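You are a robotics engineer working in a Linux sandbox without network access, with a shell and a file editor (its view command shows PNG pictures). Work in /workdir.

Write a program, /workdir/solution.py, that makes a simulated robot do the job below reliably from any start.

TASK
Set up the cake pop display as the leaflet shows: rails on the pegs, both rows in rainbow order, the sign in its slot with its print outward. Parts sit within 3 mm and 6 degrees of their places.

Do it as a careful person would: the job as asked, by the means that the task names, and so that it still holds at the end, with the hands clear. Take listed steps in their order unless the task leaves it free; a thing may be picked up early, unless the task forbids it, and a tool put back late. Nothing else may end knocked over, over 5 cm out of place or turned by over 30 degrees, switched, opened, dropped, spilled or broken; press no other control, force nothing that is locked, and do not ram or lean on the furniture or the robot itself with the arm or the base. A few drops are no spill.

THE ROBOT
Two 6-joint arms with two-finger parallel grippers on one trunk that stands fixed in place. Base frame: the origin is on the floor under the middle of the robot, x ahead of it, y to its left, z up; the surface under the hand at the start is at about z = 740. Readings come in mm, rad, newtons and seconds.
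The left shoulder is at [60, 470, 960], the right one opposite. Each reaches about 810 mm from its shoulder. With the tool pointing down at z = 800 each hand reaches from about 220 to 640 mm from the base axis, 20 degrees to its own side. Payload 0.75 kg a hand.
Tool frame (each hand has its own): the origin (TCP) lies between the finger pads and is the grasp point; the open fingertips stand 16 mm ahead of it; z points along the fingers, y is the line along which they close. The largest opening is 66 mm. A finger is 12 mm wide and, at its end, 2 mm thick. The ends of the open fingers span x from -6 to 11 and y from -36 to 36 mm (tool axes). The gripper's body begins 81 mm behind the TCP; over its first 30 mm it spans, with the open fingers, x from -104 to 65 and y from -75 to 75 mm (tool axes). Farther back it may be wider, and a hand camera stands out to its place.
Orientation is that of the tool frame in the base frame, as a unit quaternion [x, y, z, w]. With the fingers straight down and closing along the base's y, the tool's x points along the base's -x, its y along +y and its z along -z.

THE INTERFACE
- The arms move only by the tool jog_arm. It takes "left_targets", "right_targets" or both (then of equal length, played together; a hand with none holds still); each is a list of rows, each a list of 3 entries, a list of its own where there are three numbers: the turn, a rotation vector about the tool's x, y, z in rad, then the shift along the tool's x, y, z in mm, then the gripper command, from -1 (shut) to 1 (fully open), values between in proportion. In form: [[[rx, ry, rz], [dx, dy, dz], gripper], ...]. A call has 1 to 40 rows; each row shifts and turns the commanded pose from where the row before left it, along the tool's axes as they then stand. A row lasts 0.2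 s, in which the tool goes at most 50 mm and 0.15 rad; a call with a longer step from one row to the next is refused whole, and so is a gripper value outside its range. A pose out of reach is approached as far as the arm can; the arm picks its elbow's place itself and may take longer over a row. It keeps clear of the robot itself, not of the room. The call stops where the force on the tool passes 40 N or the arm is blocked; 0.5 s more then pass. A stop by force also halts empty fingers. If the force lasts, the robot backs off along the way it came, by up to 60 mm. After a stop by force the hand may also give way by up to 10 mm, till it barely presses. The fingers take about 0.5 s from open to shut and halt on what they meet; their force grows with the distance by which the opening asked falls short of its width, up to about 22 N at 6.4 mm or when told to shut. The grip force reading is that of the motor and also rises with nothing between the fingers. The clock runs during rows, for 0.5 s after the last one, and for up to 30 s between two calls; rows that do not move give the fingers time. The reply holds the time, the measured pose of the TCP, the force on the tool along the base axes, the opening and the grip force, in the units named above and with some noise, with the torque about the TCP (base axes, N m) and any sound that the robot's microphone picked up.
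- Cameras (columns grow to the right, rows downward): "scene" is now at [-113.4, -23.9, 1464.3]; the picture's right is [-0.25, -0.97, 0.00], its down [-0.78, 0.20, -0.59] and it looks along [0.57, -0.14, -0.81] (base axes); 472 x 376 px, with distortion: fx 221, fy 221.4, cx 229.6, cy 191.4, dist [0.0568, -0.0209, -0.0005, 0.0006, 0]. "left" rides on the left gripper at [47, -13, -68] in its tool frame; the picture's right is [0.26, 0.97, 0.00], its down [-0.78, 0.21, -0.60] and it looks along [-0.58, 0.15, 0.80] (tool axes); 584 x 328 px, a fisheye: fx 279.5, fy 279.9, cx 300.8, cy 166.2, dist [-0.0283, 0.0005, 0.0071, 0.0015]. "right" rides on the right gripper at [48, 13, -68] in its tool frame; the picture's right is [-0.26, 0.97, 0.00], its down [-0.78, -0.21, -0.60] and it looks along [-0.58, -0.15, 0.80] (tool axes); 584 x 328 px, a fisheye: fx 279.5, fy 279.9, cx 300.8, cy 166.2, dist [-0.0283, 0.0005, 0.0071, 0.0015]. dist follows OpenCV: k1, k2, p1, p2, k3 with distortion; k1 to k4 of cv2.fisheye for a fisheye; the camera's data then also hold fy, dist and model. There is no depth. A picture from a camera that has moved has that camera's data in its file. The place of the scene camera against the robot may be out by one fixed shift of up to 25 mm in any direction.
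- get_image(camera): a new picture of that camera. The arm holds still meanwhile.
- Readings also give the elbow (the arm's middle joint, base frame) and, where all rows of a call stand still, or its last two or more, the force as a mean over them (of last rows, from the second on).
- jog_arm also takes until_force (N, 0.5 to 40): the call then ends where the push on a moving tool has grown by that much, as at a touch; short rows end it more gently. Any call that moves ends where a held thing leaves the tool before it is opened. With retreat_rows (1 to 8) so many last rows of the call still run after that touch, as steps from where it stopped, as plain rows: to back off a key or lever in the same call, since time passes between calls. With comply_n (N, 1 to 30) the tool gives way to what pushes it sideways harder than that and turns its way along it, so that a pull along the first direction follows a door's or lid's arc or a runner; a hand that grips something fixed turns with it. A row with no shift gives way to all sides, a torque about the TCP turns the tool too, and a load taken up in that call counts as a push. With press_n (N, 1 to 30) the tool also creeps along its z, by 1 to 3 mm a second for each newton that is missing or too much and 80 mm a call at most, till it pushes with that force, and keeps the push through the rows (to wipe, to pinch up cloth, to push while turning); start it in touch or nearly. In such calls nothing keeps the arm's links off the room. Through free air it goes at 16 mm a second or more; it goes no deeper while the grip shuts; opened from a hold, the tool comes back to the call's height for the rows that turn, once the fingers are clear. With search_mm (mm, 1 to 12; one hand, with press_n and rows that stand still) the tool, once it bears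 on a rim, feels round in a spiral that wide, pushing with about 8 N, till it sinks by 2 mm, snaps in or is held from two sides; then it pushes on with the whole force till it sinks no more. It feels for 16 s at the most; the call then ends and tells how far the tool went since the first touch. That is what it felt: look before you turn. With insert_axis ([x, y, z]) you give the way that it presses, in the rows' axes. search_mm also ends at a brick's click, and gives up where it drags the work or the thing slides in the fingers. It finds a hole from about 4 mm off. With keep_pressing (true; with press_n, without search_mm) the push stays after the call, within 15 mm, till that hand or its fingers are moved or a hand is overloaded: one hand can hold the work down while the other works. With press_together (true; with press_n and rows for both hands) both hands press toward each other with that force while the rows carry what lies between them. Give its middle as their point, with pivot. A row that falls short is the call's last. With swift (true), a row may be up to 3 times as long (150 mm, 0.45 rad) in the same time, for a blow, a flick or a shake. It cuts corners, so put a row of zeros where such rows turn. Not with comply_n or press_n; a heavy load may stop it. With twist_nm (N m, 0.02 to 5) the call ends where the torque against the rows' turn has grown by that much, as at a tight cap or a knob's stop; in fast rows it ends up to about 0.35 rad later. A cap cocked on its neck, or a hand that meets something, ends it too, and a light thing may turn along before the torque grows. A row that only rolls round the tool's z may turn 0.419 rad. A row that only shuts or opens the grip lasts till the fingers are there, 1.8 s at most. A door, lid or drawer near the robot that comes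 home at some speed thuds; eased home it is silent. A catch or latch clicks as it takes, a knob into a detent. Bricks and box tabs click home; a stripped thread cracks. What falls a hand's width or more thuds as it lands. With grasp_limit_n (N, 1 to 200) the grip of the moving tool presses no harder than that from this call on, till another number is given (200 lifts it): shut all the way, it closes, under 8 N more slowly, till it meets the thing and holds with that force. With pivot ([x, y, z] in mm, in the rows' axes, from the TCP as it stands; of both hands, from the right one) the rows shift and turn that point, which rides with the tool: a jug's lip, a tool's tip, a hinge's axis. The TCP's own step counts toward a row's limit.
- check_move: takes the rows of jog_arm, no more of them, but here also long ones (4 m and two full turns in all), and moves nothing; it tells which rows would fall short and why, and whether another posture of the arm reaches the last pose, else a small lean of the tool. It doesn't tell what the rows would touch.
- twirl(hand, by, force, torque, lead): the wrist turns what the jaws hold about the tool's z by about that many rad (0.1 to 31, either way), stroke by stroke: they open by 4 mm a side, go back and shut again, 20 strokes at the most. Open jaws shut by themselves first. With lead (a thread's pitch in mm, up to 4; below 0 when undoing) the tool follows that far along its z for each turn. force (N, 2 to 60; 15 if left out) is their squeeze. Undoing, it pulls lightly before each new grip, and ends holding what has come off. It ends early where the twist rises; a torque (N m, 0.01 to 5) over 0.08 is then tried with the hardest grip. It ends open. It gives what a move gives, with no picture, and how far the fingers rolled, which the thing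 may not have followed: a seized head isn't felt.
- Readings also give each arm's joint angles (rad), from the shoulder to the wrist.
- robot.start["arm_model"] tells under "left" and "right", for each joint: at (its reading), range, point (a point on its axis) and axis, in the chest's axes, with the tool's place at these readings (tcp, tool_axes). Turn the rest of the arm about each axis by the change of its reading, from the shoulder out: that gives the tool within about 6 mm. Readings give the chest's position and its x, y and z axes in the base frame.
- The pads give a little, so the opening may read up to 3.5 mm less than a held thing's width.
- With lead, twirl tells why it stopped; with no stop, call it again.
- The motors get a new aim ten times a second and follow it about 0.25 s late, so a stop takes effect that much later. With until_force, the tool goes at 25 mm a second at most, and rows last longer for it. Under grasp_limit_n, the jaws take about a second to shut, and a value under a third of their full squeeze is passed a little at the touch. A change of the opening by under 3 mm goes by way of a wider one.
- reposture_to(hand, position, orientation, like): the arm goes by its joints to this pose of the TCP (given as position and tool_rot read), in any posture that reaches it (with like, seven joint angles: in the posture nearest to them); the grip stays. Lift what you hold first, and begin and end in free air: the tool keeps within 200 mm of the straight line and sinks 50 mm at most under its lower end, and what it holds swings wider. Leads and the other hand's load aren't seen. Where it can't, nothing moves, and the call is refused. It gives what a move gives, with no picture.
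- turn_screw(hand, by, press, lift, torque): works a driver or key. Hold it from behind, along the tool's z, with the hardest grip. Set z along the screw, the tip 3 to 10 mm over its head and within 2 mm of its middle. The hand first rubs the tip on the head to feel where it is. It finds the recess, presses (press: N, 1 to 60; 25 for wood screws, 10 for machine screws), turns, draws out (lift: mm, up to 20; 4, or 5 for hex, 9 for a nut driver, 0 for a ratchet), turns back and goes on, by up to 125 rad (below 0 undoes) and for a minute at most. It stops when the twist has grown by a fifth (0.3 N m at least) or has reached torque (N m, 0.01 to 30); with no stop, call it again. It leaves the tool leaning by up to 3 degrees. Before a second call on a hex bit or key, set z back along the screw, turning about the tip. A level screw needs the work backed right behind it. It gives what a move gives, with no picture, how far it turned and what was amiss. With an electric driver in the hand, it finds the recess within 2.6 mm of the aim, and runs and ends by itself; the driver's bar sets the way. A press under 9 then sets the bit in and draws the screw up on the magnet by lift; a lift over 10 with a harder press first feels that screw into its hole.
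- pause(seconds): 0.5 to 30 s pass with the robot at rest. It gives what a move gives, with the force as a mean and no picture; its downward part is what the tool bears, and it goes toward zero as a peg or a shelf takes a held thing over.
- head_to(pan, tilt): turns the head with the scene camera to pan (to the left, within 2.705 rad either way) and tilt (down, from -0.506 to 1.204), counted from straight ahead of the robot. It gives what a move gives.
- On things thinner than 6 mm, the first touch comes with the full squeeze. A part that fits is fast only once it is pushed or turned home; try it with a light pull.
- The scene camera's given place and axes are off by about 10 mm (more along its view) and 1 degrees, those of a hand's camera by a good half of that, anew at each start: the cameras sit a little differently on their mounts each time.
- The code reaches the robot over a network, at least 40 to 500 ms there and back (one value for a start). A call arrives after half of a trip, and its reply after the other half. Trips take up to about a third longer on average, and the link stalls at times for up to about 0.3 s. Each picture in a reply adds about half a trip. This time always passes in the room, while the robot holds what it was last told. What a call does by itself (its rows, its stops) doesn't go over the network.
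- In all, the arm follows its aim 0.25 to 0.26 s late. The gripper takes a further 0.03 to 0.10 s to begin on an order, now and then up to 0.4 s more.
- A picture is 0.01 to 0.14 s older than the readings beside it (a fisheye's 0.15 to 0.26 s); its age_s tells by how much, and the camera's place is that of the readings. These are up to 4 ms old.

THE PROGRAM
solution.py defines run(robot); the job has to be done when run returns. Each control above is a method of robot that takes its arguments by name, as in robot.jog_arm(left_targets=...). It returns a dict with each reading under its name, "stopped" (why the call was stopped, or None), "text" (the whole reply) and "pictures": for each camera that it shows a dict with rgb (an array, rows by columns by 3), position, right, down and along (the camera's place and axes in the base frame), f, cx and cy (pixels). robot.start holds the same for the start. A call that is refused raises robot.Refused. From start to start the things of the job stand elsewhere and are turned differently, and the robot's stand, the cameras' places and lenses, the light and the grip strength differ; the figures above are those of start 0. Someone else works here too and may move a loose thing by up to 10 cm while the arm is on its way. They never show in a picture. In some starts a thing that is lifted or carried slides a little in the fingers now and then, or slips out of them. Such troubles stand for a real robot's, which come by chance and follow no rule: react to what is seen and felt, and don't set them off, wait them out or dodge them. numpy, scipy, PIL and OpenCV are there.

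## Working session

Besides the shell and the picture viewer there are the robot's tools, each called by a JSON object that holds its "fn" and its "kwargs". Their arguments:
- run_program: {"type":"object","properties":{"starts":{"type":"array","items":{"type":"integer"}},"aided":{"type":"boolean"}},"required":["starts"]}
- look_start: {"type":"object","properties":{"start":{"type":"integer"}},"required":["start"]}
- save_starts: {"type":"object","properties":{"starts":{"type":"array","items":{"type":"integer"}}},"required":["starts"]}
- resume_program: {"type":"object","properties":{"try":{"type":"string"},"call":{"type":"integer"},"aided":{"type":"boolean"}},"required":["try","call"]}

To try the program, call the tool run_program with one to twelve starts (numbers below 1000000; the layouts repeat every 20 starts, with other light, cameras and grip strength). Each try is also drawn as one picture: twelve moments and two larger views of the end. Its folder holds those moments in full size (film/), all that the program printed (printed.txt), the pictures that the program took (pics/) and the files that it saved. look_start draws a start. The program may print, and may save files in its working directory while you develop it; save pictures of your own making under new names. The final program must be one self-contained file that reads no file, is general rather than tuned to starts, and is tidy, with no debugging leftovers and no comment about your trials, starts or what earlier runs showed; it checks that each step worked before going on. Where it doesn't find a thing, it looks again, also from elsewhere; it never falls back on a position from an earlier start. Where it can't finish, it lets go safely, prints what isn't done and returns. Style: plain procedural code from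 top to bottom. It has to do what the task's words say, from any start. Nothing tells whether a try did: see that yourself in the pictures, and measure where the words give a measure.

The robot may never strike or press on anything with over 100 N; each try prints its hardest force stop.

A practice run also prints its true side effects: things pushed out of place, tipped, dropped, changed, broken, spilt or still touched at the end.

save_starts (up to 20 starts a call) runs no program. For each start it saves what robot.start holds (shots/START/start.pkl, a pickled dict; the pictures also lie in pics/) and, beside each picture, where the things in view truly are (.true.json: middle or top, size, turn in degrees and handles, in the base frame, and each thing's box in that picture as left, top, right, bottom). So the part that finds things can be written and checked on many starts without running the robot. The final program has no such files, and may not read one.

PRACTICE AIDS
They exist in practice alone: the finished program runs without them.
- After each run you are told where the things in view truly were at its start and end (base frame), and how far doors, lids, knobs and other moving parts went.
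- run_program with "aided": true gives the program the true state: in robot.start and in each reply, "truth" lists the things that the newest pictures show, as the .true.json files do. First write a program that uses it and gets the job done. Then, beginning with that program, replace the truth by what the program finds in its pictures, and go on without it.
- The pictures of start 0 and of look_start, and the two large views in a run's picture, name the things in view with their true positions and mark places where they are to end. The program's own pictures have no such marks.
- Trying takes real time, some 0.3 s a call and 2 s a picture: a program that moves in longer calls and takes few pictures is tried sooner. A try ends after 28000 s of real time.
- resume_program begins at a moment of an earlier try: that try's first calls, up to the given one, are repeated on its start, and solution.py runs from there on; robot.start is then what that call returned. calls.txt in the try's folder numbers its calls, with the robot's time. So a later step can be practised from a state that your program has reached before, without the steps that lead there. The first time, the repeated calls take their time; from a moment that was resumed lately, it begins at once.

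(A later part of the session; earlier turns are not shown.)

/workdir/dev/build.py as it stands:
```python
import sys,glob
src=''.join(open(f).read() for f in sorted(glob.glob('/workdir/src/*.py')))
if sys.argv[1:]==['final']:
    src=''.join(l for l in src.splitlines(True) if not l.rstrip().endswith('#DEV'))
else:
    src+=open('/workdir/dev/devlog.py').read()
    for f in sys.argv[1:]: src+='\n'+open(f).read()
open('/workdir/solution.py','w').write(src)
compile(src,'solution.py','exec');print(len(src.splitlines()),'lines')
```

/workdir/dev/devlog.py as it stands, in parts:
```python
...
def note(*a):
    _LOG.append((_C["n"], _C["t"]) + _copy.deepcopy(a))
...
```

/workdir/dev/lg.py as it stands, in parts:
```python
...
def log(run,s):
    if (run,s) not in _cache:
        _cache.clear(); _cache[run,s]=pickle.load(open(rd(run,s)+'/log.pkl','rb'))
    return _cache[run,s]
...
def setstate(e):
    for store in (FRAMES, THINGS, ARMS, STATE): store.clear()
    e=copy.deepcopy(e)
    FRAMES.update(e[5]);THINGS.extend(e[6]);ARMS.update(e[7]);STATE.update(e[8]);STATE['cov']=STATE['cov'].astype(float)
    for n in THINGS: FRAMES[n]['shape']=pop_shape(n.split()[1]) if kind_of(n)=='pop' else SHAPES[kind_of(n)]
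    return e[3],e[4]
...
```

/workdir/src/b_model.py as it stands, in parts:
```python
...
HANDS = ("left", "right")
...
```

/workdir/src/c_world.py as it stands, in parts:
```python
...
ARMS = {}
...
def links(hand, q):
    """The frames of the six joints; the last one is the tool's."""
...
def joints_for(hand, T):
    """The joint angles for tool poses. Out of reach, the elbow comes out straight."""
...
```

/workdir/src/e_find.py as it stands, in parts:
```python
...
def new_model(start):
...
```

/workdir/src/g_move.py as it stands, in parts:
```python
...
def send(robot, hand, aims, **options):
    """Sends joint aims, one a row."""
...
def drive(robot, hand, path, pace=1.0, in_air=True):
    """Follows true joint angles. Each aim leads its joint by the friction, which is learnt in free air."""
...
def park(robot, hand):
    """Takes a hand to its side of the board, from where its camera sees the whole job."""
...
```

```bash
cd /workdir/dev; cat >> lg.py <<'E'
def brief(run,s,lo=0,hi=9999):
    out=''
    f=lambda a:','.join('%.1f'%x for x in np.ravel(a))
    for e in log(run,s):
        if not lo<=e[0]<=hi: continue
        k=e[2]
        if k=='bring': out+=f'\n#{e[0]} t{e[1]:.0f} {e[3]}->{e[4]} {e[5][1]:.0f} {e[6][0]} g{e[6][1]}:'
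        elif k=='look' and e[4]: out+=' '+'/'.join('%d'%(100*v) for v in e[4].values())
        elif k=='grip miss': out+=f' G({f(e[3])})'
        elif k=='gap': out+=f' gap{e[3]}'
        elif k=='line': out+=f' L({f(e[4])}'+(f'|{f(e[5])}' if abs(e[5]).max() else '')+f'|{e[6]*1000:.0f})'
        elif k in('bite','down','seated'): out+=f' #{e[0]}{k}({f(e[3])})'
        elif k not in ('state','call','start','drive','look'): out+=f' [#{e[0]} {k} '+' '.join(str(x).replace('np.float64','') for x in e[3:])+']'
    print(s,out)
E
python -c "
exec(open('lg.py').read())
for s in (2,3,10): brief(7,s)
for s in (2,3):
  C=[e for e in log(7,s) if e[2]=='call']
  A=np.array([[b[1]-a[1] if b[3]=='jog_arm' else 0,b[3]=='jog_arm',b[3]=='get_image',b[7]-a[7]] for a,b in zip(C,C[1:])],float)
  print(np.linalg.lstsq(A[:,:3],A[:,3],rcond=None)[0],A.sum(0),time.ctime(C[0][7]),time.ctime(C[-1][7]))
"
```

```text
2 
#6 t7 rail 2->stand 0 right g3: 71 79 G(0.2,1.4,1.3) 77 G(-0.4,-0.4,0.7) gap27.5 82/65 L(-1.1,4.3,-6.4|0.2,0.0,1.5|15) 83/57 L(1.8,-2.9,0.8|0.2,0.0,-0.1|1) 86/64 L(0.1,-2.1,0.7|-0.0,0.0,-0.3|6) 78/61 L(1.2,0.5,4.6|-0.4,-0.0,0.5|4) 83/61 L(1.5,1.3,4.4|-0.6,-0.0,0.8|6) 85/67 L(-2.2,-0.3,-0.9|-0.8,-0.0,-0.3|11) 81/56 L(-0.4,0.6,3.1|-0.9,-0.0,0.2|11) 77/64 L(2.3,1.6,4.9|-0.9,-0.0,0.8|6) 78/59 L(1.7,1.0,2.7|-0.6,-0.0,0.7|7) 81/66 L(-0.6,-1.0,-1.0|-0.5,-0.0,-0.2|16) 80/60 #49bite(-1.4,-1.1,2.3,-0.6,-1.1,2.0) 84/66 L(-1.2,-1.0,-1.4|-0.3,-0.0,-0.1|20) 84/65 L(-1.3,-0.9,-1.9|-0.2,-0.0,-0.1|23) 84/65 L(-0.4,-0.1,0.5|-0.5,-0.0,0.0|22) 70/56 #61bite(0.2,0.3,4.2,1.1,0.3,2.4) 79/61 L(1.2,0.9,-1.7|-0.8,-0.0,0.5|19) 81/61 L(0.2,0.0,-3.7|-0.5,-0.0,-0.3|2) 87/62 L(0.1,0.0,-2.9|-0.3,-0.0,-0.2|1) 62/62 #73bite(0.2,0.6,8.4,0.2,0.6,7.8) 68/66 #76down(0.1,-0.4,-1.9,0.1,-0.4,-2.0) 74 #79seated(0.4,-0.2,-0.1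,0.2,-0.2,-0.4)
#79 t71 rail 1->stand 0 right g7: 65 70 G(-0.6,1.0,0.2) gap27.5 86/73 L(-4.2,3.2,-7.7|-1.9,-0.0,2.3|25) 86/65 L(1.1,0.6,3.2|-0.2,-0.0,1.0|9) 87/68 L(0.9,-0.7,2.0|0.5,0.0,0.0|3) 90/68 L(-0.1,-0.6,-0.3|0.5,0.0,0.0|8) 84/65 #103bite(-2.8,-1.7,4.0,-1.5,-1.7,2.6) 81/64 L(-4.0,-1.6,0.1|0.5,0.0,-0.4|24) 76/67 L(-0.2,1.0,2.5|0.4,0.0,0.8|14) 87/66 L(0.0,0.9,2.0|0.1,0.0,0.8|13) 83/65 L(-0.3,0.2,0.3|0.0,-0.0,0.6|16) 85/61 #118bite(-1.4,-1.5,7.1,-0.2,-1.5,5.8) 80/67 #121down(-1.1,-0.5,-6.4,-0.2,-0.5,-4.4) 93 #124seated(-0.5,-0.3,-0.1,-0.1,-0.3,-0.7)
#124 t115 pop yellow 1->rail 1 23 right g5: 67 78 G(0.4,-1.4,1.3) 77 G(-1.1,-0.2,-1.8) gap28.2 79/88 L(3.9,-4.0,-12.9|37) 76/89 L(1.1,-1.7,1.2|4) 74/79 L(-1.1,0.9,2.1|4) 74/79 L(-0.6,0.3,1.6|1) 76/73 #144bite(-0.4,-0.5,5.5) 74/56 #146down(-0.8,-2.5,-8.1) 82 #149seated(0.0,-0.1,0.4)
#149 t151 pop green 2->rail 1 -23 right g5: 74 74 G(-0.4,-1.6,-1.4) 77 G(-0.5,0.1,-0.5) gap28.3 76/81 L(0.6,-5.9,-11.7|31) 82/74 L(-1.1,1.3,-0.3|8) 82/83 L(-1.4,1.1,-0.0|12) 79/81 L(0.2,0.0,-1.6|12) [#168 missing right {'pop green 2': (0.79), 'rail 1': (0.53)}] 76/56 #168bite(-1.2,-2.0,7.8) 76/68 #170down(0.2,-1.2,-3.3) 86 #173seated(0.1,-0.1,0.5)
#173 t185 sign->stand 0 right g1: 69 60 G(0.8,-0.8,-1.0) gap5.0
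3 
#6 t7 rail 2->stand 0 right g2: 84 85 G(-1.2,1.0,-0.7) gap27.4 84/70 L(-2.0,4.3,-9.1|0.6,0.0,1.1|17) 79/62 L(0.8,-2.2,1.4|-0.3,-0.0,-0.0|4) 76/64 L(-0.9,-0.7,0.5|-0.8,-0.0,-0.1|4) 79/63 L(-0.7,-0.5,0.3|-1.0,-0.0,0.0|5) 83/60 #29bite(-2.3,-1.5,0.6,-0.2,-1.4,0.2) 80/66 L(-0.1,-0.5,5.9|-0.8,-0.0,0.5|10) 75/65 L(0.6,0.2,6.8|-1.1,-0.0,0.9|13) 85/60 L(1.4,-0.1,0.7|0.0,0.0,0.7|5) 86/64 L(0.7,-0.8,-1.2|0.2,0.0,0.6|4) 77/64 L(-0.1,-0.4,-1.3|0.1,0.0,0.7|6) 85/68 #47bite(-1.0,-1.0,2.0,-0.8,-1.0,-0.6) 86/66 L(-1.0,-1.0,4.6|-0.2,-0.0,1.4|11) 85/68 L(-1.2,-0.9,4.2|-0.2,-0.0,1.5|11) 85/67 L(0.2,0.4,3.5|-0.3,-0.0,1.8|13) 80/65 L(1.6,1.5,1.5|-0.1,-0.0,0.8|8) 84/71 L(-0.6,-1.4,-2.3|0.1,0.0,-1.2|9) 78/65 L(1.0,0.3,2.3|-0.5,-0.0,-0.5|4) 79/67 L(0.2,0.8,-1.3|-0.6,-0.0,-0.6|4) 81/66 #71bite(-2.5,-0.7,1.1,0.7,-0.6,1.3) 86/67 L(-1.1,-0.9,-0.2|-0.2,-0.0,-0.7|7) 82/64 L(-0.5,-0.3,0.1|-0.3,-0.0,-0.5|6) 63/70 #80bite(0.2,0.3,8.7,1.9,0.4,7.5) 67/72 #83down(0.4,-0.6,-1.5,1.7,-0.5,-2.7) 74 #86seated(0.1,-0.2,0.1,0.4,-0.2,-0.2)
#86 t64 rail 1->stand 0 right g7: 71 56 G(-1.0,-0.2,-0.8) gap27.6 87/73 L(-0.7,2.5,-7.2|0.4,0.0,1.3|16) 91/65 L(0.3,-0.7,2.2|1.4,0.1,1.8|25) 90/62 L(1.5,-1.3,5.6|0.6,0.0,-0.3|11) 91/56 L(1.0,-1.9,3.5|0.5,0.0,-0.7|9) 90/60 L(0.2,-0.3,0.4|-0.1,-0.0,-0.7|7) 87/56 #113bite(-1.1,-0.8,2.7,-0.1,-0.8,3.2) 90/66 L(-0.5,-0.2,-0.6|-0.4,-0.0,-0.5|4) 91/61 #119bite(-0.3,-0.1,6.2,0.1,-0.0,4.9) [#121 missing left {'rail 1': (0.9), 'stand': (0.53)}] 90/33 [#121 trouble stand not seen where expected] [#124 survey ['stand'] {'stand': (0.14), 'block 1': (0.9), 'block 2': (0.74), 'rest': (0.9)}] 93/77 L(-2.5,4.4,-16.3|-1.4,1.0,17.5|127) 91/63 L(-2.3,-0.7,0.7|-0.7,-0.0,0.2|9) 91/63 L(-1.6,-0.1,3.7|-1.5,-0.1,0.0|8) 87/61 L(1.3,-0.0,0.6|0.5,0.0,0.4|3) 87/65 L(-0.9,0.2,-1.8|0.1,0.0,0.5|6) 87/63 L(0.8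,0.7,0.8|0.7,0.0,0.3|4) 87/61 L(-0.4,-0.2,0.4|0.6,0.0,0.3|4) 85/61 #151bite(0.0,0.0,9.1,-0.8,-0.1,3.5) 87/56 L(-0.2,-0.3,2.7|0.2,0.0,3.0|21) 84/60 L(-1.0,0.7,2.3|-0.4,-0.0,0.5|4) 88/64 L(-0.8,0.7,1.9|-0.3,-0.0,0.3|3) 87/63 L(-0.6,0.6,1.9|-0.2,-0.0,0.2|2) 87/63 L(-0.5,0.7,1.7|-0.2,-0.0,0.2|2) 90/65 #169bite(0.0,-0.3,4.7,-0.4,-0.4,4.3) 94/57 #172down(0.0,-0.1,-5.5,-0.5,-0.2,-4.8) 95 #175seated(-0.0,0.0,-0.3,-0.1,0.0,-0.4)
#175 t138 pop yellow 2->rail 1 23 right g6: 61 64 G(0.3,-2.6,-1.9) 63 G(-0.2,-1.1,-0.2) gap26.2 66/96 L(-1.2,2.3,-12.7|52) 64/92 L(-2.6,-0.0,-3.3|14) 64/95 L(1.3,-1.4,1.3|12) 69/89 L(1.9,1.5,0.9|8) 74/92 L(0.5,0.4,-0.7|13) 59/82 #197bite(-0.3,0.8,6.2) 60/79 #199down(-1.9,-0.3,-2.2) 69 #202seated(0.1,-0.0,-0.3)
#202 t171 pop green 2->rail 1 -23 right g3: 75 82 G(-1.4,-1.5,0.8) 81 G(-1.7,-0.1,-0.9) gap28.1 88/80 L(3.9,-5.5,-11.3|36) 89/84 L(-0.4,2.8,-0.0|8) 86/76 L(0.8,0.1,1.6|9) 83/74 #219bite(0.0,0.1,6.5) 81/75 #221down(0.0,-0.1,-1.0) 81 #224seated(0.0,-0.1,-0.8)
#224 t198 sign->stand 0 right g1:
10 
#6 t7 rail 2->stand 0 right g3: 86 77 G(2.0,0.9,-0.0) 70 G(-0.4,-1.2,0.6) gap27.8 74/66 L(-1.3,1.9,-8.8|0.5,-0.0,0.1|13) 73/60 L(0.8,-1.0,1.0|1.2,0.0,1.1|19) [#24 missing left {'rail 2': (0.77), 'stand': (0.54)}] 77/56 L(0.6,-0.8,0.1|0.2,-0.0,-0.1|7) [#27 missing left {'rail 2': (0.79), 'stand': (0.55)}] 83/55 [#27 trouble stand not seen where expected] [#30 survey [] {'stand': (0.83), 'rail 1': (0.89), 'block 1': (0.93), 'block 2': (0.8), 'rest': (0.74)}] 83/71 L(-1.6,1.9,-13.0|-0.3,0.0,-0.4|6) 79/64 L(-0.4,-0.1,0.4|0.6,0.0,-0.3|3) 64/72 #42bite(-0.2,-0.4,7.8,0.5,-0.4,7.0) 66/73 #45down(-0.2,-0.3,-1.3,0.6,-0.3,-2.9) 74 #48seated(-0.0,-0.1,-0.4,0.5,-0.1,-0.6)
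#48 t58 rail 1->stand 0 right g7: 76 59 G(0.3,-1.2,-1.1) gap27.8 76/70 L(-2.3,-0.0,-9.5|-0.8,0.0,-1.3|18) 85/57 L(-0.6,0.4,1.2|-0.8,0.0,0.3|3) 86/65 #66bite(0.1,-0.0,6.7,0.5,-0.0,7.0) 89/64 #69down(-0.2,-0.8,-2.7,0.4,-0.8,-2.3) 93 #72seated(0.1,-0.2,-0.6,-0.1,-0.2,-0.9)
#72 t87 pop yellow 1->rail 1 23 right g5: 69 72 G(3.0,-2.1,2.5) 82 G(-3.0,-2.3,-2.5) 82 G(-0.9,-0.5,0.2) gap28.2 82/83 L(3.1,-2.4,-12.0|15) 83/81 L(-1.2,1.5,5.0|9) 86/88 L(0.6,0.7,3.8|11) 88/90 L(-1.3,-1.6,-2.2|5) 86/90 L(-1.4,-1.1,-3.1|6) 87/85 L(0.8,-0.3,3.8|9) 89/85 L(1.0,0.5,3.1|11) 84/90 L(-0.7,-0.3,-1.8|1) 83/84 #102bite(0.3,1.0,7.1) 76/79 #104down(0.3,0.5,-0.4) 78 #107seated(0.1,-0.0,-0.2)
#107 t132 pop green 2->rail 1 -23 right g3: 85 84 G(-1.2,-1.6,0.7) 93 G(-0.8,-0.1,2.1) gap28.0 76/86 L(0.5,-7.2,-14.1|53) 74/88 L(-3.4,1.5,0.3|12) 75/79 L(1.8,1.9,3.1|16) 77/87 L(-1.1,-2.4,-1.9|13) 77/78 L(-0.7,-1.3,0.9|12) 77/82 L(-0.4,-0.2,2.4|12) 78/84 #130bite(0.2,1.0,3.3) 72/72 #132down(0.2,0.5,-0.2) 81 #135seated(-0.0,0.0,0.1)
#135 t169 sign->stand 0 right g2: 68 69 G(0.0,-0.2,-2.8) 69 G(0.0,-0.1,-0.8) gap5.0 [#147 missing left {'sign': (0.54), 'stand': (0.75)}] 53/75 [#147 trouble sign not seen where expected] [#150 survey [] {'stand': (0.65), 'block 1': (0.93), 'block 2': (0.89), 'rest': (0.72)}]
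[1.54 1.24 4.03] [198.8   86.    94.   798.83] Wed Dec 23 04:26:20 2026 Wed Dec 23 04:39:39 2026
[1.16 0.23 3.23] [197.1   98.   125.   656.17] Wed Dec 23 04:24:50 2026 Wed Dec 23 04:35:46 2026
```

```bash
cd /workdir/dev; cat > t_drv.py <<'E'
exec(open('lg.py').read())
run,s,lo,hi=map(int,sys.argv[1:5])
I=lambda a:' '.join('%4d'%round(x*1000) for x in a)
L=log(run,s)
for i,e in enumerate(L):
    if e[2]=='drive' and lo<=e[0]<=hi and e[3]=='right':
        _,_,_,h,q0,q1,q,aim,way,air,sag,fr=e
        nxt=[x for x in L[i:] if x[2]=='state'][0]
        print('%3d'%e[0],'A' if air else 'c','want',I(np.clip(q1-q0,-.099,.099)),'| miss',I(q-q1),'| lag',I(q-aim),'| sag',I(sag[:3]),'fr',I(fr[:3]))
E
python t_drv.py 7 2 7 76; python t_drv.py 7 10 73 131
```

```text
  7 A want   88   99  -99   99  -99  -99 | miss   -6    5   -8  -12   12   12 | lag   -6   -6    0  -16   14   15 | sag    2   -1    4 fr    2   10    4
  9 A want    0   36   -9   30  -37  -27 | miss    2   -1    0  -11    0    6 | lag   -4   -9    3  -19    6   13 | sag    0    1    1 fr    3    9    2
 10 A want   10   73  -31   32  -42  -21 | miss   -1    2    0   -8    0   -2 | lag   -5   -7    3  -19    6    6 | sag    0    1    1 fr    3    9    2
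 12 A want    1   -1   -2    0    0    0 | miss   -1    3   -4    6    0    0 | lag   -5   14    0  -13    6    6 | sag   -1    2    1 fr    3    9    2
 15 c want    0  -75   -6  -45   76   53 | miss    2   12    5   -8   -4    6 | lag    0   25    6  -11   -6    4 | sag   -1    3    0 fr    4   10    2
 16 A want  -99   99  -99  -34   99  -99 | miss    0   12  -10   -4   11   -2 | lag    2    6   -8   -7    9    6 | sag   -1    3    0 fr    4   10    2
 20 A want    2   19  -12   16   -6   -3 | miss    3    9  -12    5   10    1 | lag   -2   10  -15   -9   17    8 | sag   -1    8   -4 fr    4    7    2
 23 A want   -6   -4    5    0    0    0 | miss    3    4   -5    1   -4   -3 | lag    5   21  -15   -8   13    5 | sag    0   12   -9 fr    3    5    2
 26 A want   -3   -6    8    0    0    0 | miss    1    4    4    0   -5    0 | lag    5   23  -10   -8    8    5 | sag    1   13  -11 fr    3    6    2
 29 A want   -1   -8    0    0    0    0 | miss   -1    8    0    0    4    2 | lag    3   29   -9   -8   12    7 | sag    1   15   -9 fr    4    7    2
 32 A want    0   -5   -4    0    0    0 | miss   -1    5  -11   -1    6    3 | lag    2   31  -19   -9   18   10 | sag    1   18   -9 fr    3    8    2
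 35 A want    2   -3    8    0    0    0 | miss   -1    1    7    0  -12   -3 | lag   -4   30   -8   -9    6    7 | sag    1   20  -14 fr    3    9    2
 38 A want    1   -7    3    0    0    0 | miss    1    5    8    0    0    0 | lag   -2   34   -5   -9    6    7 | sag    0   20  -11 fr    3   10    2
 41 A want   -1   -4   -7    0    0    0 | miss    1    3    1    0    6    0 | lag   -2   36   -5   -9   12    7 | sag    1   22   -8 fr    3   10    2
 44 A want   -1   -1   -6    0    0    0 | miss    1    1   -4    0    0    0 | lag   -1   36  -10   -9   12    7 | sag    1   23   -7 fr    3   11    2
 47 c want   -1   28  -12    0    0    0 | miss   -1  -13    5    3   -4   -4 | lag   -3   -1   -3   -6    8    3 | sag    1   24   -9 fr    3   11    2
 50 c want    0  -17   10    0    0    0 | miss    0    2   -5   -2    4    2 | lag   -3   37  -15   -8   12    5 | sag    1   24   -9 fr    3   11    2
 53 A want    0   -1    6    0    0    0 | miss    0   -1   -4    0    0   -2 | lag   -3   34  -14   -8   12    3 | sag    1   24   -9 fr    3   11    2
 56 A want    0    0    5    0    0    0 | miss    0   -2    5    0   -7    0 | lag   -3   32   -8   -8    5    3 | sag    1   23  -10 fr    3   11    2
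 59 c want    0   26  -14    0    0    0 | miss    2  -14   13    0   -2    0 | lag   -1   -2    6   -8    3    3 | sag    1   23   -9 fr    3   11    2
 62 c want    0  -22   12    0    0    0 | miss    0    1    2   -1    2    4 | lag   -1   35   -8   -9    5    7 | sag    1   23   -9 fr    3   11    2
 65 A want   -6   24  -40   14   32   -7 | miss   -1   -6   -2    1    6    5 | lag    3    6   -9  -11    9   12 | sag    1   23   -9 fr    3   11    2
 68 A want    0    9   -5    0    0    0 | miss    0   -7    3    0    0   -2 | lag    3    2   -5  -11    9   10 | sag    0   21   -9 fr    3   12    2
 71 c want    0   36  -20    0    0    0 | miss   -2   -3    8    5   -4   -7 | lag    1    2    2   -6    5    3 | sag    0   18   -8 fr    3   14    2
 74 c want    4   -2   28   -4  -40   -8 | miss    0    0   -5    1    6    1 | lag   -3   32  -15   -3   17    9 | sag    0   18   -8 fr    3   14    2
 74 A want   99  -99   99  -99   99   99 | miss    3  -16   17    5   -5    1 | lag   -1   -7   10    5   -2    2 | sag   -1   19  -12 fr    3   11    5
 76 A want   -8   40  -11  -27  -17   17 | miss   -4   -8    9   13  -13   -9 | lag   -1   -9   12   13   -5   -8 | sag   -1   13   -5 fr    3   14    9
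 77 A want  -25   46    3  -29  -42   18 | miss    6    2    1    8    5   -5 | lag    6   -4  -11   12   10   -7 | sag   -2   10   -2 fr    3   16   10
 79 A want   -7   -2   -5    0    0    0 | miss    0   -1   -8   -2   -3    1 | lag    4   25    1   10    7   -6 | sag    0   11   -2 fr    4   15   10
 81 A want    0   -2   12    0    0    0 | miss    0    0    1   -3   -7    2 | lag    4   25  -13    7    0   -4 | sag    0   10   -5 fr    4   15    9
 84 c want    0  -57  -33   23   73  -57 | miss   -2   10  -12   11    4   -7 | lag    2   35   -8    3    6   -1 | sag    0   10   -5 fr    4   15    9
 85 A want   99   99  -99   99  -99  -99 | miss    2    2    1    7   -4   -8 | lag   -2   -3    5   -1    2   -3 | sag    0   10   -5 fr    4   15    9
 87 A want   -2  -11   66  -11  -68    8 | miss   -4   11   -5   -4    1   -1 | lag    0   37  -18    2    7   -4 | sag    0   11   -4 fr    4   14    9
 89 A want    3   -9    3    0    0    0 | miss    3    2    4   -6   -1    5 | lag   -1   35  -12   -4    6    1 | sag   -1   16   -7 fr    3   17   10
 91 A want    0   -5   -1    0    0    0 | miss    0    5  -13    0    5    2 | lag   -2   39   -9   -4   11    3 | sag    0   17   -5 fr    2   17    9
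 93 A want    0   -2    8    0    0    0 | miss    0    0  -10   -1    3    0 | lag   -1   36  -27   -5   14    3 | sag    0   18  -10 fr    2   18    6
 95 A want    0    1    6    0    0    0 | miss    0    3   10    1   -8    0 | lag   -2    3  -12   -4    6    3 | sag    0   18  -14 fr    2   18    8
 97 A want   -1   -6    1    0    0    0 | miss    1    1    2   -1    0   -2 | lag    3   39  -15   -5    6    1 | sag    0   20  -10 fr    2   18    6
 99 A want    0   -3   -3    0    0    0 | miss   -2   -4    3    5   -6   -2 | lag    2   34   -1    0    0   -1 | sag    0   20   -9 fr    3   18    6
101 c want    0   23   -7    0    0    0 | miss    0    3   -1   -5    6    2 | lag    1    4   -3   -5    6    1 | sag    0   19   -8 fr    3   17    7
103 c want    2  -14   74  -10  -84    7 | miss    1    0   -3   -3    3   -5 | lag   -2   36  -17    2    9   -8 | sag    0   19   -8 fr    3   17    7
106 A want    3  -99   99   -1   16    3 | miss    3    0   -7   -6    5    4 | lag    1   36  -22   -1    7    1 | sag    0   19   -8 fr    3   17    7
108 A want  -99  -12   99  -99   99   99 | miss    2  -11    3    4   -6   -5 | lag    6   25  -16    9   -2   -7 | sag    2   19  -11 fr    2   17    8
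110 A want  -16   23   19  -11  -30    7 | miss   -5   -2    2    3    3   -3 | lag    0   -3  -15   10    9   -7 | sag    2   14  -10 fr    3   15    7
111 A want  -17   32   29  -16  -66   14 | miss    1    7   -9    3    6   -5 | lag    4    5  -24   10   13  -10 | sag    1   13   -9 fr    2   15    7
113 A want   -2   -5    7    0    0    0 | miss    1    1    3    0  -10    5 | lag    4   31  -18   10    3   -5 | sag    1   16  -12 fr    2   14    9
116 c want    0  -54  -38   14   82  -44 | miss    0    1    2   10   -3   -7 | lag    0   32   -1    3    0   -2 | sag    1   17  -11 fr    2   14    8
117 A want   99   99  -99   99  -99  -99 | miss    3    2    0    4   -7   -3 | lag    2    5   -3   -3    2    1 | sag    1   17  -11 fr    2   14    8
119 A want    4   48  -54  -29   53   12 | miss   -1    6   -7  -11    0    5 | lag   -1   10  -10   -3    4   -1 | sag    1   18  -11 fr    2   14    8
121 A want    5   -5    8    0    0    0 | miss    1    3   -1   -2    8    2 | lag    0   36  -22   -5   12    1 | sag    1   20  -14 fr    2   13    7
123 A want    0    1  -10    0    0    0 | miss    1    6  -16    0    4    2 | lag    0   14  -24   -5   16    3 | sag    1   21  -14 fr    2   13    7
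125 A want   -2   -3   10    0    0    0 | miss    1    3   -1    0   -4   -2 | lag    4   39  -26   -5   12    1 | sag    1   24  -21 fr    2   12    4
127 A want   -1   -6    8    0    0    0 | miss    1    2    2    2   -5   -2 | lag    5   39  -23   -3    7   -1 | sag    2   25  -21 fr    2   13    4
129 c want    0   17   -5    0    0    0 | miss   -2   -8    4   -2    4    4 | lag    2    5  -13   -5   11    3 | sag    2   26  -20 fr    2   13    3
131 c want   -3   -5   61    7  -66   -4 | miss   -2    3   -2    5    3   -5 | lag    3   41  -26   -3   12   -1 | sag    2   26  -20 fr    2   13    3
```

```bash
cd /workdir/dev; cat > r2.py <<'E'
def dev_run(robot):
    new_model(robot.start)
    for h in HANDS: park(robot, h)
    h = "right"; arm = ARMS[h]
    drive(robot, h, np.array([0.87, 0.88, 0.72, -0.38, 0.88, -0.78]))
    def step(tag, d, n=1, still=0, tiny=0, **kw):
        a = arm["aim"]; b = a + np.array(d) * 1e-3
        rows = list(np.linspace(a, b, n + 1)[1:]) + [b + np.array([0, 0, 0, 0, 0, tiny * (k % 2)]) for k in range(still, 0, -1)] + [b] * (tiny > 0)
        send(robot, h, np.array(rows), **kw)
        note("x", tag, arm["aim"], arm["q"])
    for i in range(10): step("waist", [3, 0, 0, 0, 0, 0])
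    for i in range(10): step("roll", [0, 0, 0, 0, 0, 3])
    for i in range(12): step("sh", [0, 4, 0, 0, 0, 0])
    for i in range(12): step("sh4+3", [0, -6, 0, 0, 0, 0], 4, 3)
    for i in range(10): step("alt", [0, 50 * (-1) ** i, 0, 0, 0, 0], 4, 1)
    for i in range(10): step("swift", [0, 6, 0, 0, 0, 0], swift=True)
    for i in range(8): step("until", [0, 4, 0, 0, 0, 0], until_force=40)
    for i in range(8): step("tiny", [0, -6, 0, 0, 0, 0], 1, 4, 1e-4)
    for i in range(10): step("elbow", [0, 0, 4, 0, 0, 0])
    for i in range(10): step("elbow-", [0, 0, -4, 0, 0, 0])
    for i in range(10): step("small", [0.4, 0, 0, 0, 0, 0])
    print(robot.check_move(right_targets=[[[0, 0, 0], [0, 0, 1], 1]])["text"][:600])
    print(robot.check_move(right_targets=[[[0, 0, 0], [-400, 0, 0], 1]])["text"][:600])
E
python build.py r2.py
```

```text
1286 lines
```

{"fn": "run_program", "kwargs": {"starts": [10], "aided": true}}

```text
start 10: the program ran to its end; ended at 138 s after 115 calls; force stops 0; side effects: none; picture: runs/008_start10/film.png
truly, at the start (base frame, mm): stepped display stand middle [489.0, -30.0, 794.0], turned -90.0 degrees; wooden rail middle [363.0, -30.0, 761.0], turned -90.0 degrees; wooden rail middle [295.0, -30.0, 761.0], turned -90.0 degrees; red cake pop middle [408.0, 201.0, 806.0], turned -90.0 degrees; orange cake pop middle [408.0, 263.0, 806.0], turned -90.0 degrees; yellow cake pop middle [528.0, 202.0, 806.0], turned -90.0 degrees; green cake pop middle [468.0, 260.0, 806.0], turned -90.0 degrees; blue cake pop middle [468.0, 200.0, 806.0], turned -90.0 degrees; purple cake pop middle [528.0, 260.0, 806.0], turned -90.0 degrees; red cake pop middle [468.0, -261.0, 805.0], turned -90.0 degrees; orange cake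 pop middle [468.0, -321.0, 805.0], turned -90.0 degrees; yellow cake pop middle [528.0, -261.0, 805.0], turned -90.0 degrees; green cake pop middle [528.0, -321.0, 805.0], turned -90.0 degrees; blue cake pop middle [408.0, -261.0, 805.0], turned -90.0 degrees; purple cake pop middle [408.0, -321.0, 805.0], turned -90.0 degrees; name sign middle [311.0, -302.0, 774.0], turned -90.0 degrees
truly, at the end (base frame, mm): stepped display stand middle [489.0, -30.0, 794.0], turned -90.0 degrees; wooden rail middle [363.0, -30.0, 761.0], turned -90.0 degrees; wooden rail middle [295.0, -30.0, 761.0], turned -90.0 degrees; red cake pop middle [408.0, 201.0, 806.0], turned -90.0 degrees; orange cake pop middle [408.0, 263.0, 806.0], turned -90.0 degrees; yellow cake pop middle [528.0, 202.0, 806.0], turned -90.0 degrees; green cake pop middle [468.0, 260.0, 806.0], turned -90.0 degrees; blue cake pop middle [468.0, 200.0, 806.0], turned -90.0 degrees; purple cake pop middle [528.0, 260.0, 806.0], turned -90.0 degrees; red cake pop middle [468.0, -260.0, 805.0], turned -90.0 degrees; orange cake pop middle [468.0, -320.0, 805.0], turned -90.0 degrees; yellow cake pop middle [528.0, -261.0, 805.0], turned -90.0 degrees; green cake pop middle [528.0, -320.0, 805.0], turned -90.0 degrees; blue cake pop middle [408.0, -260.0, 805.0], turned -90.0 degrees; purple cake pop middle [408.0, -320.0, 805.0], turned -90.0 degrees; name sign middle [311.0, -302.0, 774.0], turned -90.0 degrees
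every row is in reach
right hand would fall short: row 1 (row 1: the arm is stretched; short by 338.0 mm and 0.0 rad; no clear posture reaches the last pose from here)
t 137.9 calls 115 cpu 1
```

```bash
cd /workdir/dev; python -c "
exec(open('lg.py').read())
I=lambda a:' '.join('%3d'%round(x*1000) for x in a)
X=[e for e in log(8,10) if e[2]=='x'];q0=X[0][4]
for e in X: print('%-6s'%e[3],I(e[5]-q0),'| lag',I(e[5]-e[4]))
"
```

```text
waist   -2  -1   1   0  10   2 | lag  -2  -1   1   0  10   2
waist    2  -1   1  -2  10   0 | lag  -1  -1   1  -2  10   0
waist    5  -1   1  -6  10   2 | lag  -1  -1   1  -6  10   2
waist    7  -1   1  -6  -2   2 | lag  -2  -1   1  -6  -2   2
waist   11  -1   8 -11  -5   7 | lag  -1  -1   8 -11  -5   7
waist   11  -1  10  -4  -4  -1 | lag  -4  -1  10  -4  -4  -1
waist   16  -1   5  -4   3  -1 | lag  -2  -1   5  -4   3  -1
waist   19  -1   5  -6   3   2 | lag  -2  -1   5  -6   3   2
waist   23  -1   5  -7   3   6 | lag  -1  -1   5  -7   3   6
waist   26  -1   5  -7   5   2 | lag  -1  -1   5  -7   5   2
roll    26   1   3  -4   5   2 | lag  -1   1   3  -4   5  -1
roll    26   1   3  -4   5   2 | lag  -1   1   3  -4   5  -4
roll    26   1   3  -2   5   2 | lag  -1   1   3  -2   5  -7
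roll    26   1   1  -4   9   9 | lag  -1   1   1  -4   9  -3
roll    26   1   0  -4   9   9 | lag  -1   1   0  -4   9  -6
roll    26   1   0  -4   9   9 | lag  -1   1   0  -4   9  -9
roll    26   1   0  -4   9   9 | lag  -1   1   0  -4   9 -12
roll    26   1  -2  -4   9  18 | lag  -1   1  -2  -4   9  -6
roll    26   1  -4  -4  12  18 | lag  -1   1  -4  -4  12  -9
roll    26   2  -4  -4  12  18 | lag  -1   2  -4  -4  12 -12
sh      26   4  -6  -4  12  20 | lag  -1   0  -6  -4  12 -10
sh      26   4   0  -4   0  25 | lag  -1  -4   0  -4   0  -5
sh      26   4   5  -6  -4  28 | lag  -1  -8   5  -6  -4  -2
sh      28   6   5  -4  -4  27 | lag   1 -10   5  -4  -4  -3
sh      26  15   5   1   2  23 | lag  -1  -5   5   1   2  -7
sh      26  18   5   0   7  21 | lag  -1  -6   5   0   7  -9
sh      28  22   3   0   9  21 | lag   1  -6   3   0   9  -9
sh      28  23   3  -2   2  25 | lag   1  -9   3  -2   2  -5
sh      28  29   3  -4   0  25 | lag   1  -7   3  -4   0  -5
sh      28  32   3  -6   0  27 | lag   1  -8   3  -6   0  -3
sh      28  39   1   1   9  23 | lag   1  -5   1   1   9  -7
sh      28  39   7   0  -4  27 | lag   1  -9   7   0  -4  -3
sh4+3   28  44   1  -9  10  34 | lag   1   2   1  -9  10   4
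sh4+3   28  44   8  -7  -2  28 | lag   1   8   8  -7  -2  -2
sh4+3   28  43   8  -6   0  27 | lag   1  13   8  -6   0  -3
sh4+3   30  43   5  -9   7  30 | lag   3  19   5  -9   7   0
sh4+3   30  41   3  -7  12  27 | lag   3  23   3  -7  12  -3
sh4+3   30  37   3  -7  12  28 | lag   3  25   3  -7  12  -2
sh4+3   30  29   3  -7  10  28 | lag   3  23   3  -7  10  -2
sh4+3   30  25   3  -7  10  30 | lag   3  25   3  -7  10   0
sh4+3   30  22   3  -7  16  30 | lag   3  28   3  -7  16   0
sh4+3   30  11   3  -7  14  30 | lag   3  23   3  -7  14   0
sh4+3   30   4   3  -7   9  30 | lag   3  22   3  -7   9   0
sh4+3   30   2   3  -9   9  30 | lag   3  26   3  -9   9   0
alt     30  18   8 -11  10  34 | lag   3  -8   8 -11  10   4
alt     30  -6  10  -9   7  27 | lag   3  18  10  -9   7  -3
alt     30  13  17 -11   0  30 | lag   3 -13  17 -11   0   0
alt     30  -5  17  -7  -2  28 | lag   3  19  17  -7  -2  -2
alt     30  11  15 -14   0  37 | lag   3 -15  15 -14   0   7
alt     30  -3  10 -11  12  32 | lag   3  21  10 -11  12   2
alt     30  13  17  -6   5  23 | lag   3 -13  17  -6   5  -7
alt     30  -6  12  -9   9  28 | lag   3  18  12  -9   9  -2
alt     30  16  10  -7  10  25 | lag   3 -10  10  -7  10  -5
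alt     30 -10  14  -9   7  28 | lag   3  14  14  -9   7  -2
swift   30 -12  15  -7   9  25 | lag   3   6  15  -7   9  -5
swift   30 -12  14  -7   5  27 | lag   3   0  14  -7   5  -3
swift   30 -12  15  -7   5  27 | lag   3  -6  15  -7   5  -3
swift   30 -12  14  -6  10  23 | lag   3 -12  14  -6  10  -7
swift   30 -12  12  -6   5  27 | lag   3 -18  12  -6   5  -3
swift   30  -3  14  -7   5  27 | lag   3 -15  14  -7   5  -3
swift   30   6  12  -7   7  27 | lag   3 -12  12  -7   7  -3
swift   30   8  12  -9   2  28 | lag   3 -16  12  -9   2  -2
swift   30  13  14  -7   0  30 | lag   3 -17  14  -7   0   0
swift   30  23  14  -7   2  30 | lag   3 -13  14  -7   2   0
until   30  27  14  -9   9  27 | lag   3 -13  14  -9   9  -3
until   30  27  14  -9   9  27 | lag   3 -17  14  -9   9  -3
until   30  34  14  -9   9  28 | lag   3 -14  14  -9   9  -2
until   30  37  14  -9   9  28 | lag   3 -15  14  -9   9  -2
until   30  43  14  -9   9  28 | lag   3 -13  14  -9   9  -2
until   30  48  12  -9   9  28 | lag   3 -12  12  -9   9  -2
until   30  50  12  -7   9  27 | lag   3 -14  12  -7   9  -3
until   30  51  12  -7   7  27 | lag   3 -17  12  -7   7  -3
tiny    30  55  10  -7  10  25 | lag   3  -7  10  -7  10  -5
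tiny    30  55   8  -9  10  25 | lag   3  -1   8  -9  10  -5
tiny    30  55  14  -9   2  25 | lag   3   5  14  -9   2  -5
tiny    30  53  12  -7  12  21 | lag   3   9  12  -7  12  -9
tiny    30  53   5  -6  14  21 | lag   3  15   5  -6  14  -9
tiny    30  53   5  -7  14  21 | lag   3  21   5  -7  14  -9
tiny    30  48   5  -7  10  21 | lag   3  22   5  -7  10  -9
tiny    30  41   5  -7  10  21 | lag   3  21   5  -7  10  -9
elbow   30  39  12  -7   3  21 | lag   3  19   8  -7   3  -9
elbow   30  37  12  -7   9  25 | lag   3  17   4  -7   9  -5
elbow   30  37  15  -7   9  28 | lag   3  17   3  -7   9  -2
elbow   30  37  15  -7   9  28 | lag   3  17  -1  -7   9  -2
elbow   28  36  24  -7   3  28 | lag   1  16   4  -7   3  -2
elbow   28  36  26  -7  12  23 | lag   1  16   2  -7  12  -7
elbow   28  36  26  -7  12  23 | lag   1  16  -2  -7  12  -7
elbow   28  36  34  -7   7  23 | lag   1  16   2  -7   7  -7
elbow   28  36  43  -7   3  23 | lag   1  16   7  -7   3  -7
elbow   28  34  45  -7  10  25 | lag   1  14   5  -7  10  -5
elbow-  28  34  41  -7  14  25 | lag   1  14   5  -7  14  -5
elbow-  28  34  41  -9   9  25 | lag   1  14   9  -9   9  -5
elbow-  28  34  41  -9   9  25 | lag   1  14  13  -9   9  -5
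elbow-  28  32  41  -9   9  25 | lag   1  12  17  -9   9  -5
elbow-  28  32  40  -9   7  25 | lag   1  12  20  -9   7  -5
elbow-  28  32  40  -7   7  25 | lag   1  12  24  -7   7  -5
elbow-  28  32  31  -7   7  25 | lag   1  12  19  -7   7  -5
elbow-  28  30  26  -6  10  23 | lag   1  10  18  -6  10  -7
elbow-  28  30  24  -6   5  25 | lag   1  10  20  -6   5  -5
elbow-  28  30  14  -6  10  23 | lag   1  10  14  -6  10  -7
small   28  30  14  -6  10  23 | lag   1  10  14  -6  10  -7
small   28  30  12  -6  10  23 | lag   0  10  12  -6  10  -7
small   28  29  12  -6  12  23 | lag   0   9  12  -6  12  -7
small   28  29  12  -4  12  23 | lag   0   9  12  -4  12  -7
small   28  29  10  -4  12  23 | lag  -1   9  10  -4  12  -7
small   28  29  10  -4  12  23 | lag  -1   9  10  -4  12  -7
small   28  29  10  -4  12  23 | lag  -2   9  10  -4  12  -7
small   28  29  10  -4  12  23 | lag  -2   9  10  -4  12  -7
small   28  29   8  -4  12  23 | lag  -2   9   8  -4  12  -7
small   30  29   8  -4  12  23 | lag  -1   9   8  -4  12  -7
```

```bash
cd /workdir/dev; cat > t_q.py <<'E'
exec(open('lg.py').read())
L=log(8,10);setstate(L[-1])
X=[e for e in L if e[2]=='x']
A=np.array([e[4] for e in X]);Q=np.array([e[5] for e in X])
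T=links('right',A)[5];R=Rotation.from_matrix(T[:,:3,:3])
lag=Q-A
def test(name,Rq,pq=None):
    U=T.copy();U[:,:3,:3]=Rq.as_matrix()
    if pq is not None:U[:,:3,3]=pq
    d=joints_for('right',U)-A
    print('%-14s'%name,[round(np.corrcoef(np.diff(d[:,j]),np.diff(lag[:,j]))[0,1],2) for j in (2,3,4,5)],d.std(0)*1000)
r=lambda x,g:np.round(x/g)*g
for g in (.001,.005,.01): test('rotvec %g'%g,Rotation.from_rotvec(r(R.as_rotvec(),g)));test('quat %g'%g,Rotation.from_quat(r(R.as_quat(),g)))
for o in ('xyz','XYZ','ZYZ'):
  for g in (.01,np.radians(.5),np.radians(1)): test('euler %s %.4f'%(o,g),Rotation.from_euler(o,r(R.as_euler(o),g)))
test('mat',Rotation.from_matrix(r(R.as_matrix(),.01)))
test('pos',R,r(T[:,:3,3],1))
E
python t_q.py 2>&1 | sed 's/np.float64//g'
```

```text
rotvec 0.001   [(0.01), (0.08), (0.08), (0.07)] [0.07 0.19 0.45 0.37 0.49 0.39]
quat 0.001     [(-0.21), (0.06), (-0.17), (-0.06)] [0.19 0.44 1.05 0.95 1.13 1.14]
rotvec 0.005   [(-0.04), (0.13), (-0.18), (0.1)] [0.38 1.17 2.78 1.99 3.02 1.84]
quat 0.005     [(-0.01), (0.12), (0.09), (0.09)] [1.09 2.39 5.69 5.49 6.15 5.  ]
rotvec 0.01    [(-0.07), (-0.09), (0.0), (0.0)] [0.65 2.28 5.39 3.52 5.86 4.15]
quat 0.01      [(0.14), (0.05), (0.14), (0.06)] [1.22 3.82 9.09 6.62 9.85 8.54]
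euler xyz 0.0100 [(-0.05), (0.03), (-0.06), (0.0)] [1.09 2.1  4.96 5.3  5.38 6.22]
euler xyz 0.0087 [(0.16), (0.07), (-0.07), (-0.04)] [0.72 1.97 4.61 3.56 5.04 4.4 ]
euler xyz 0.0175 [(0.0), (-0.04), (0.04), (-0.06)] [1.65 3.57 8.07 7.26 9.03 9.88]
euler XYZ 0.0100 [(0.01), (0.13), (0.02), (-0.11)] [0.96 1.79 4.23 4.64 4.6  4.87]
euler XYZ 0.0087 [(0.1), (0.07), (-0.01), (0.04)] [0.89 1.66 3.82 4.1  4.21 4.26]
euler XYZ 0.0175 [(-0.02), (0.02), (0.06), (-0.06)] [1.78 3.21 7.72 8.9  8.29 6.58]
euler ZYZ 0.0100 [(-0.22), (-0.01), (-0.31), (-0.03)] [0.73 1.87 4.6  4.17 4.89 6.58]
euler ZYZ 0.0087 [(-0.06), (-0.21), (-0.02), (0.03)] [0.55 1.91 4.54 3.09 4.93 4.76]
euler ZYZ 0.0175 [(-0.12), (0.0), (-0.25), (-0.12)] [1.24 3.49 8.22 6.34 8.96 9.94]
mat            [(-0.01), (0.15), (-0.14), (-0.04)] [0.58 1.44 3.41 2.93 3.71 3.96]
pos            [(-0.1), (0.02), (-0.1), (0.01)] [0.52 1.58 2.79 0.6  1.36 0.97]
```

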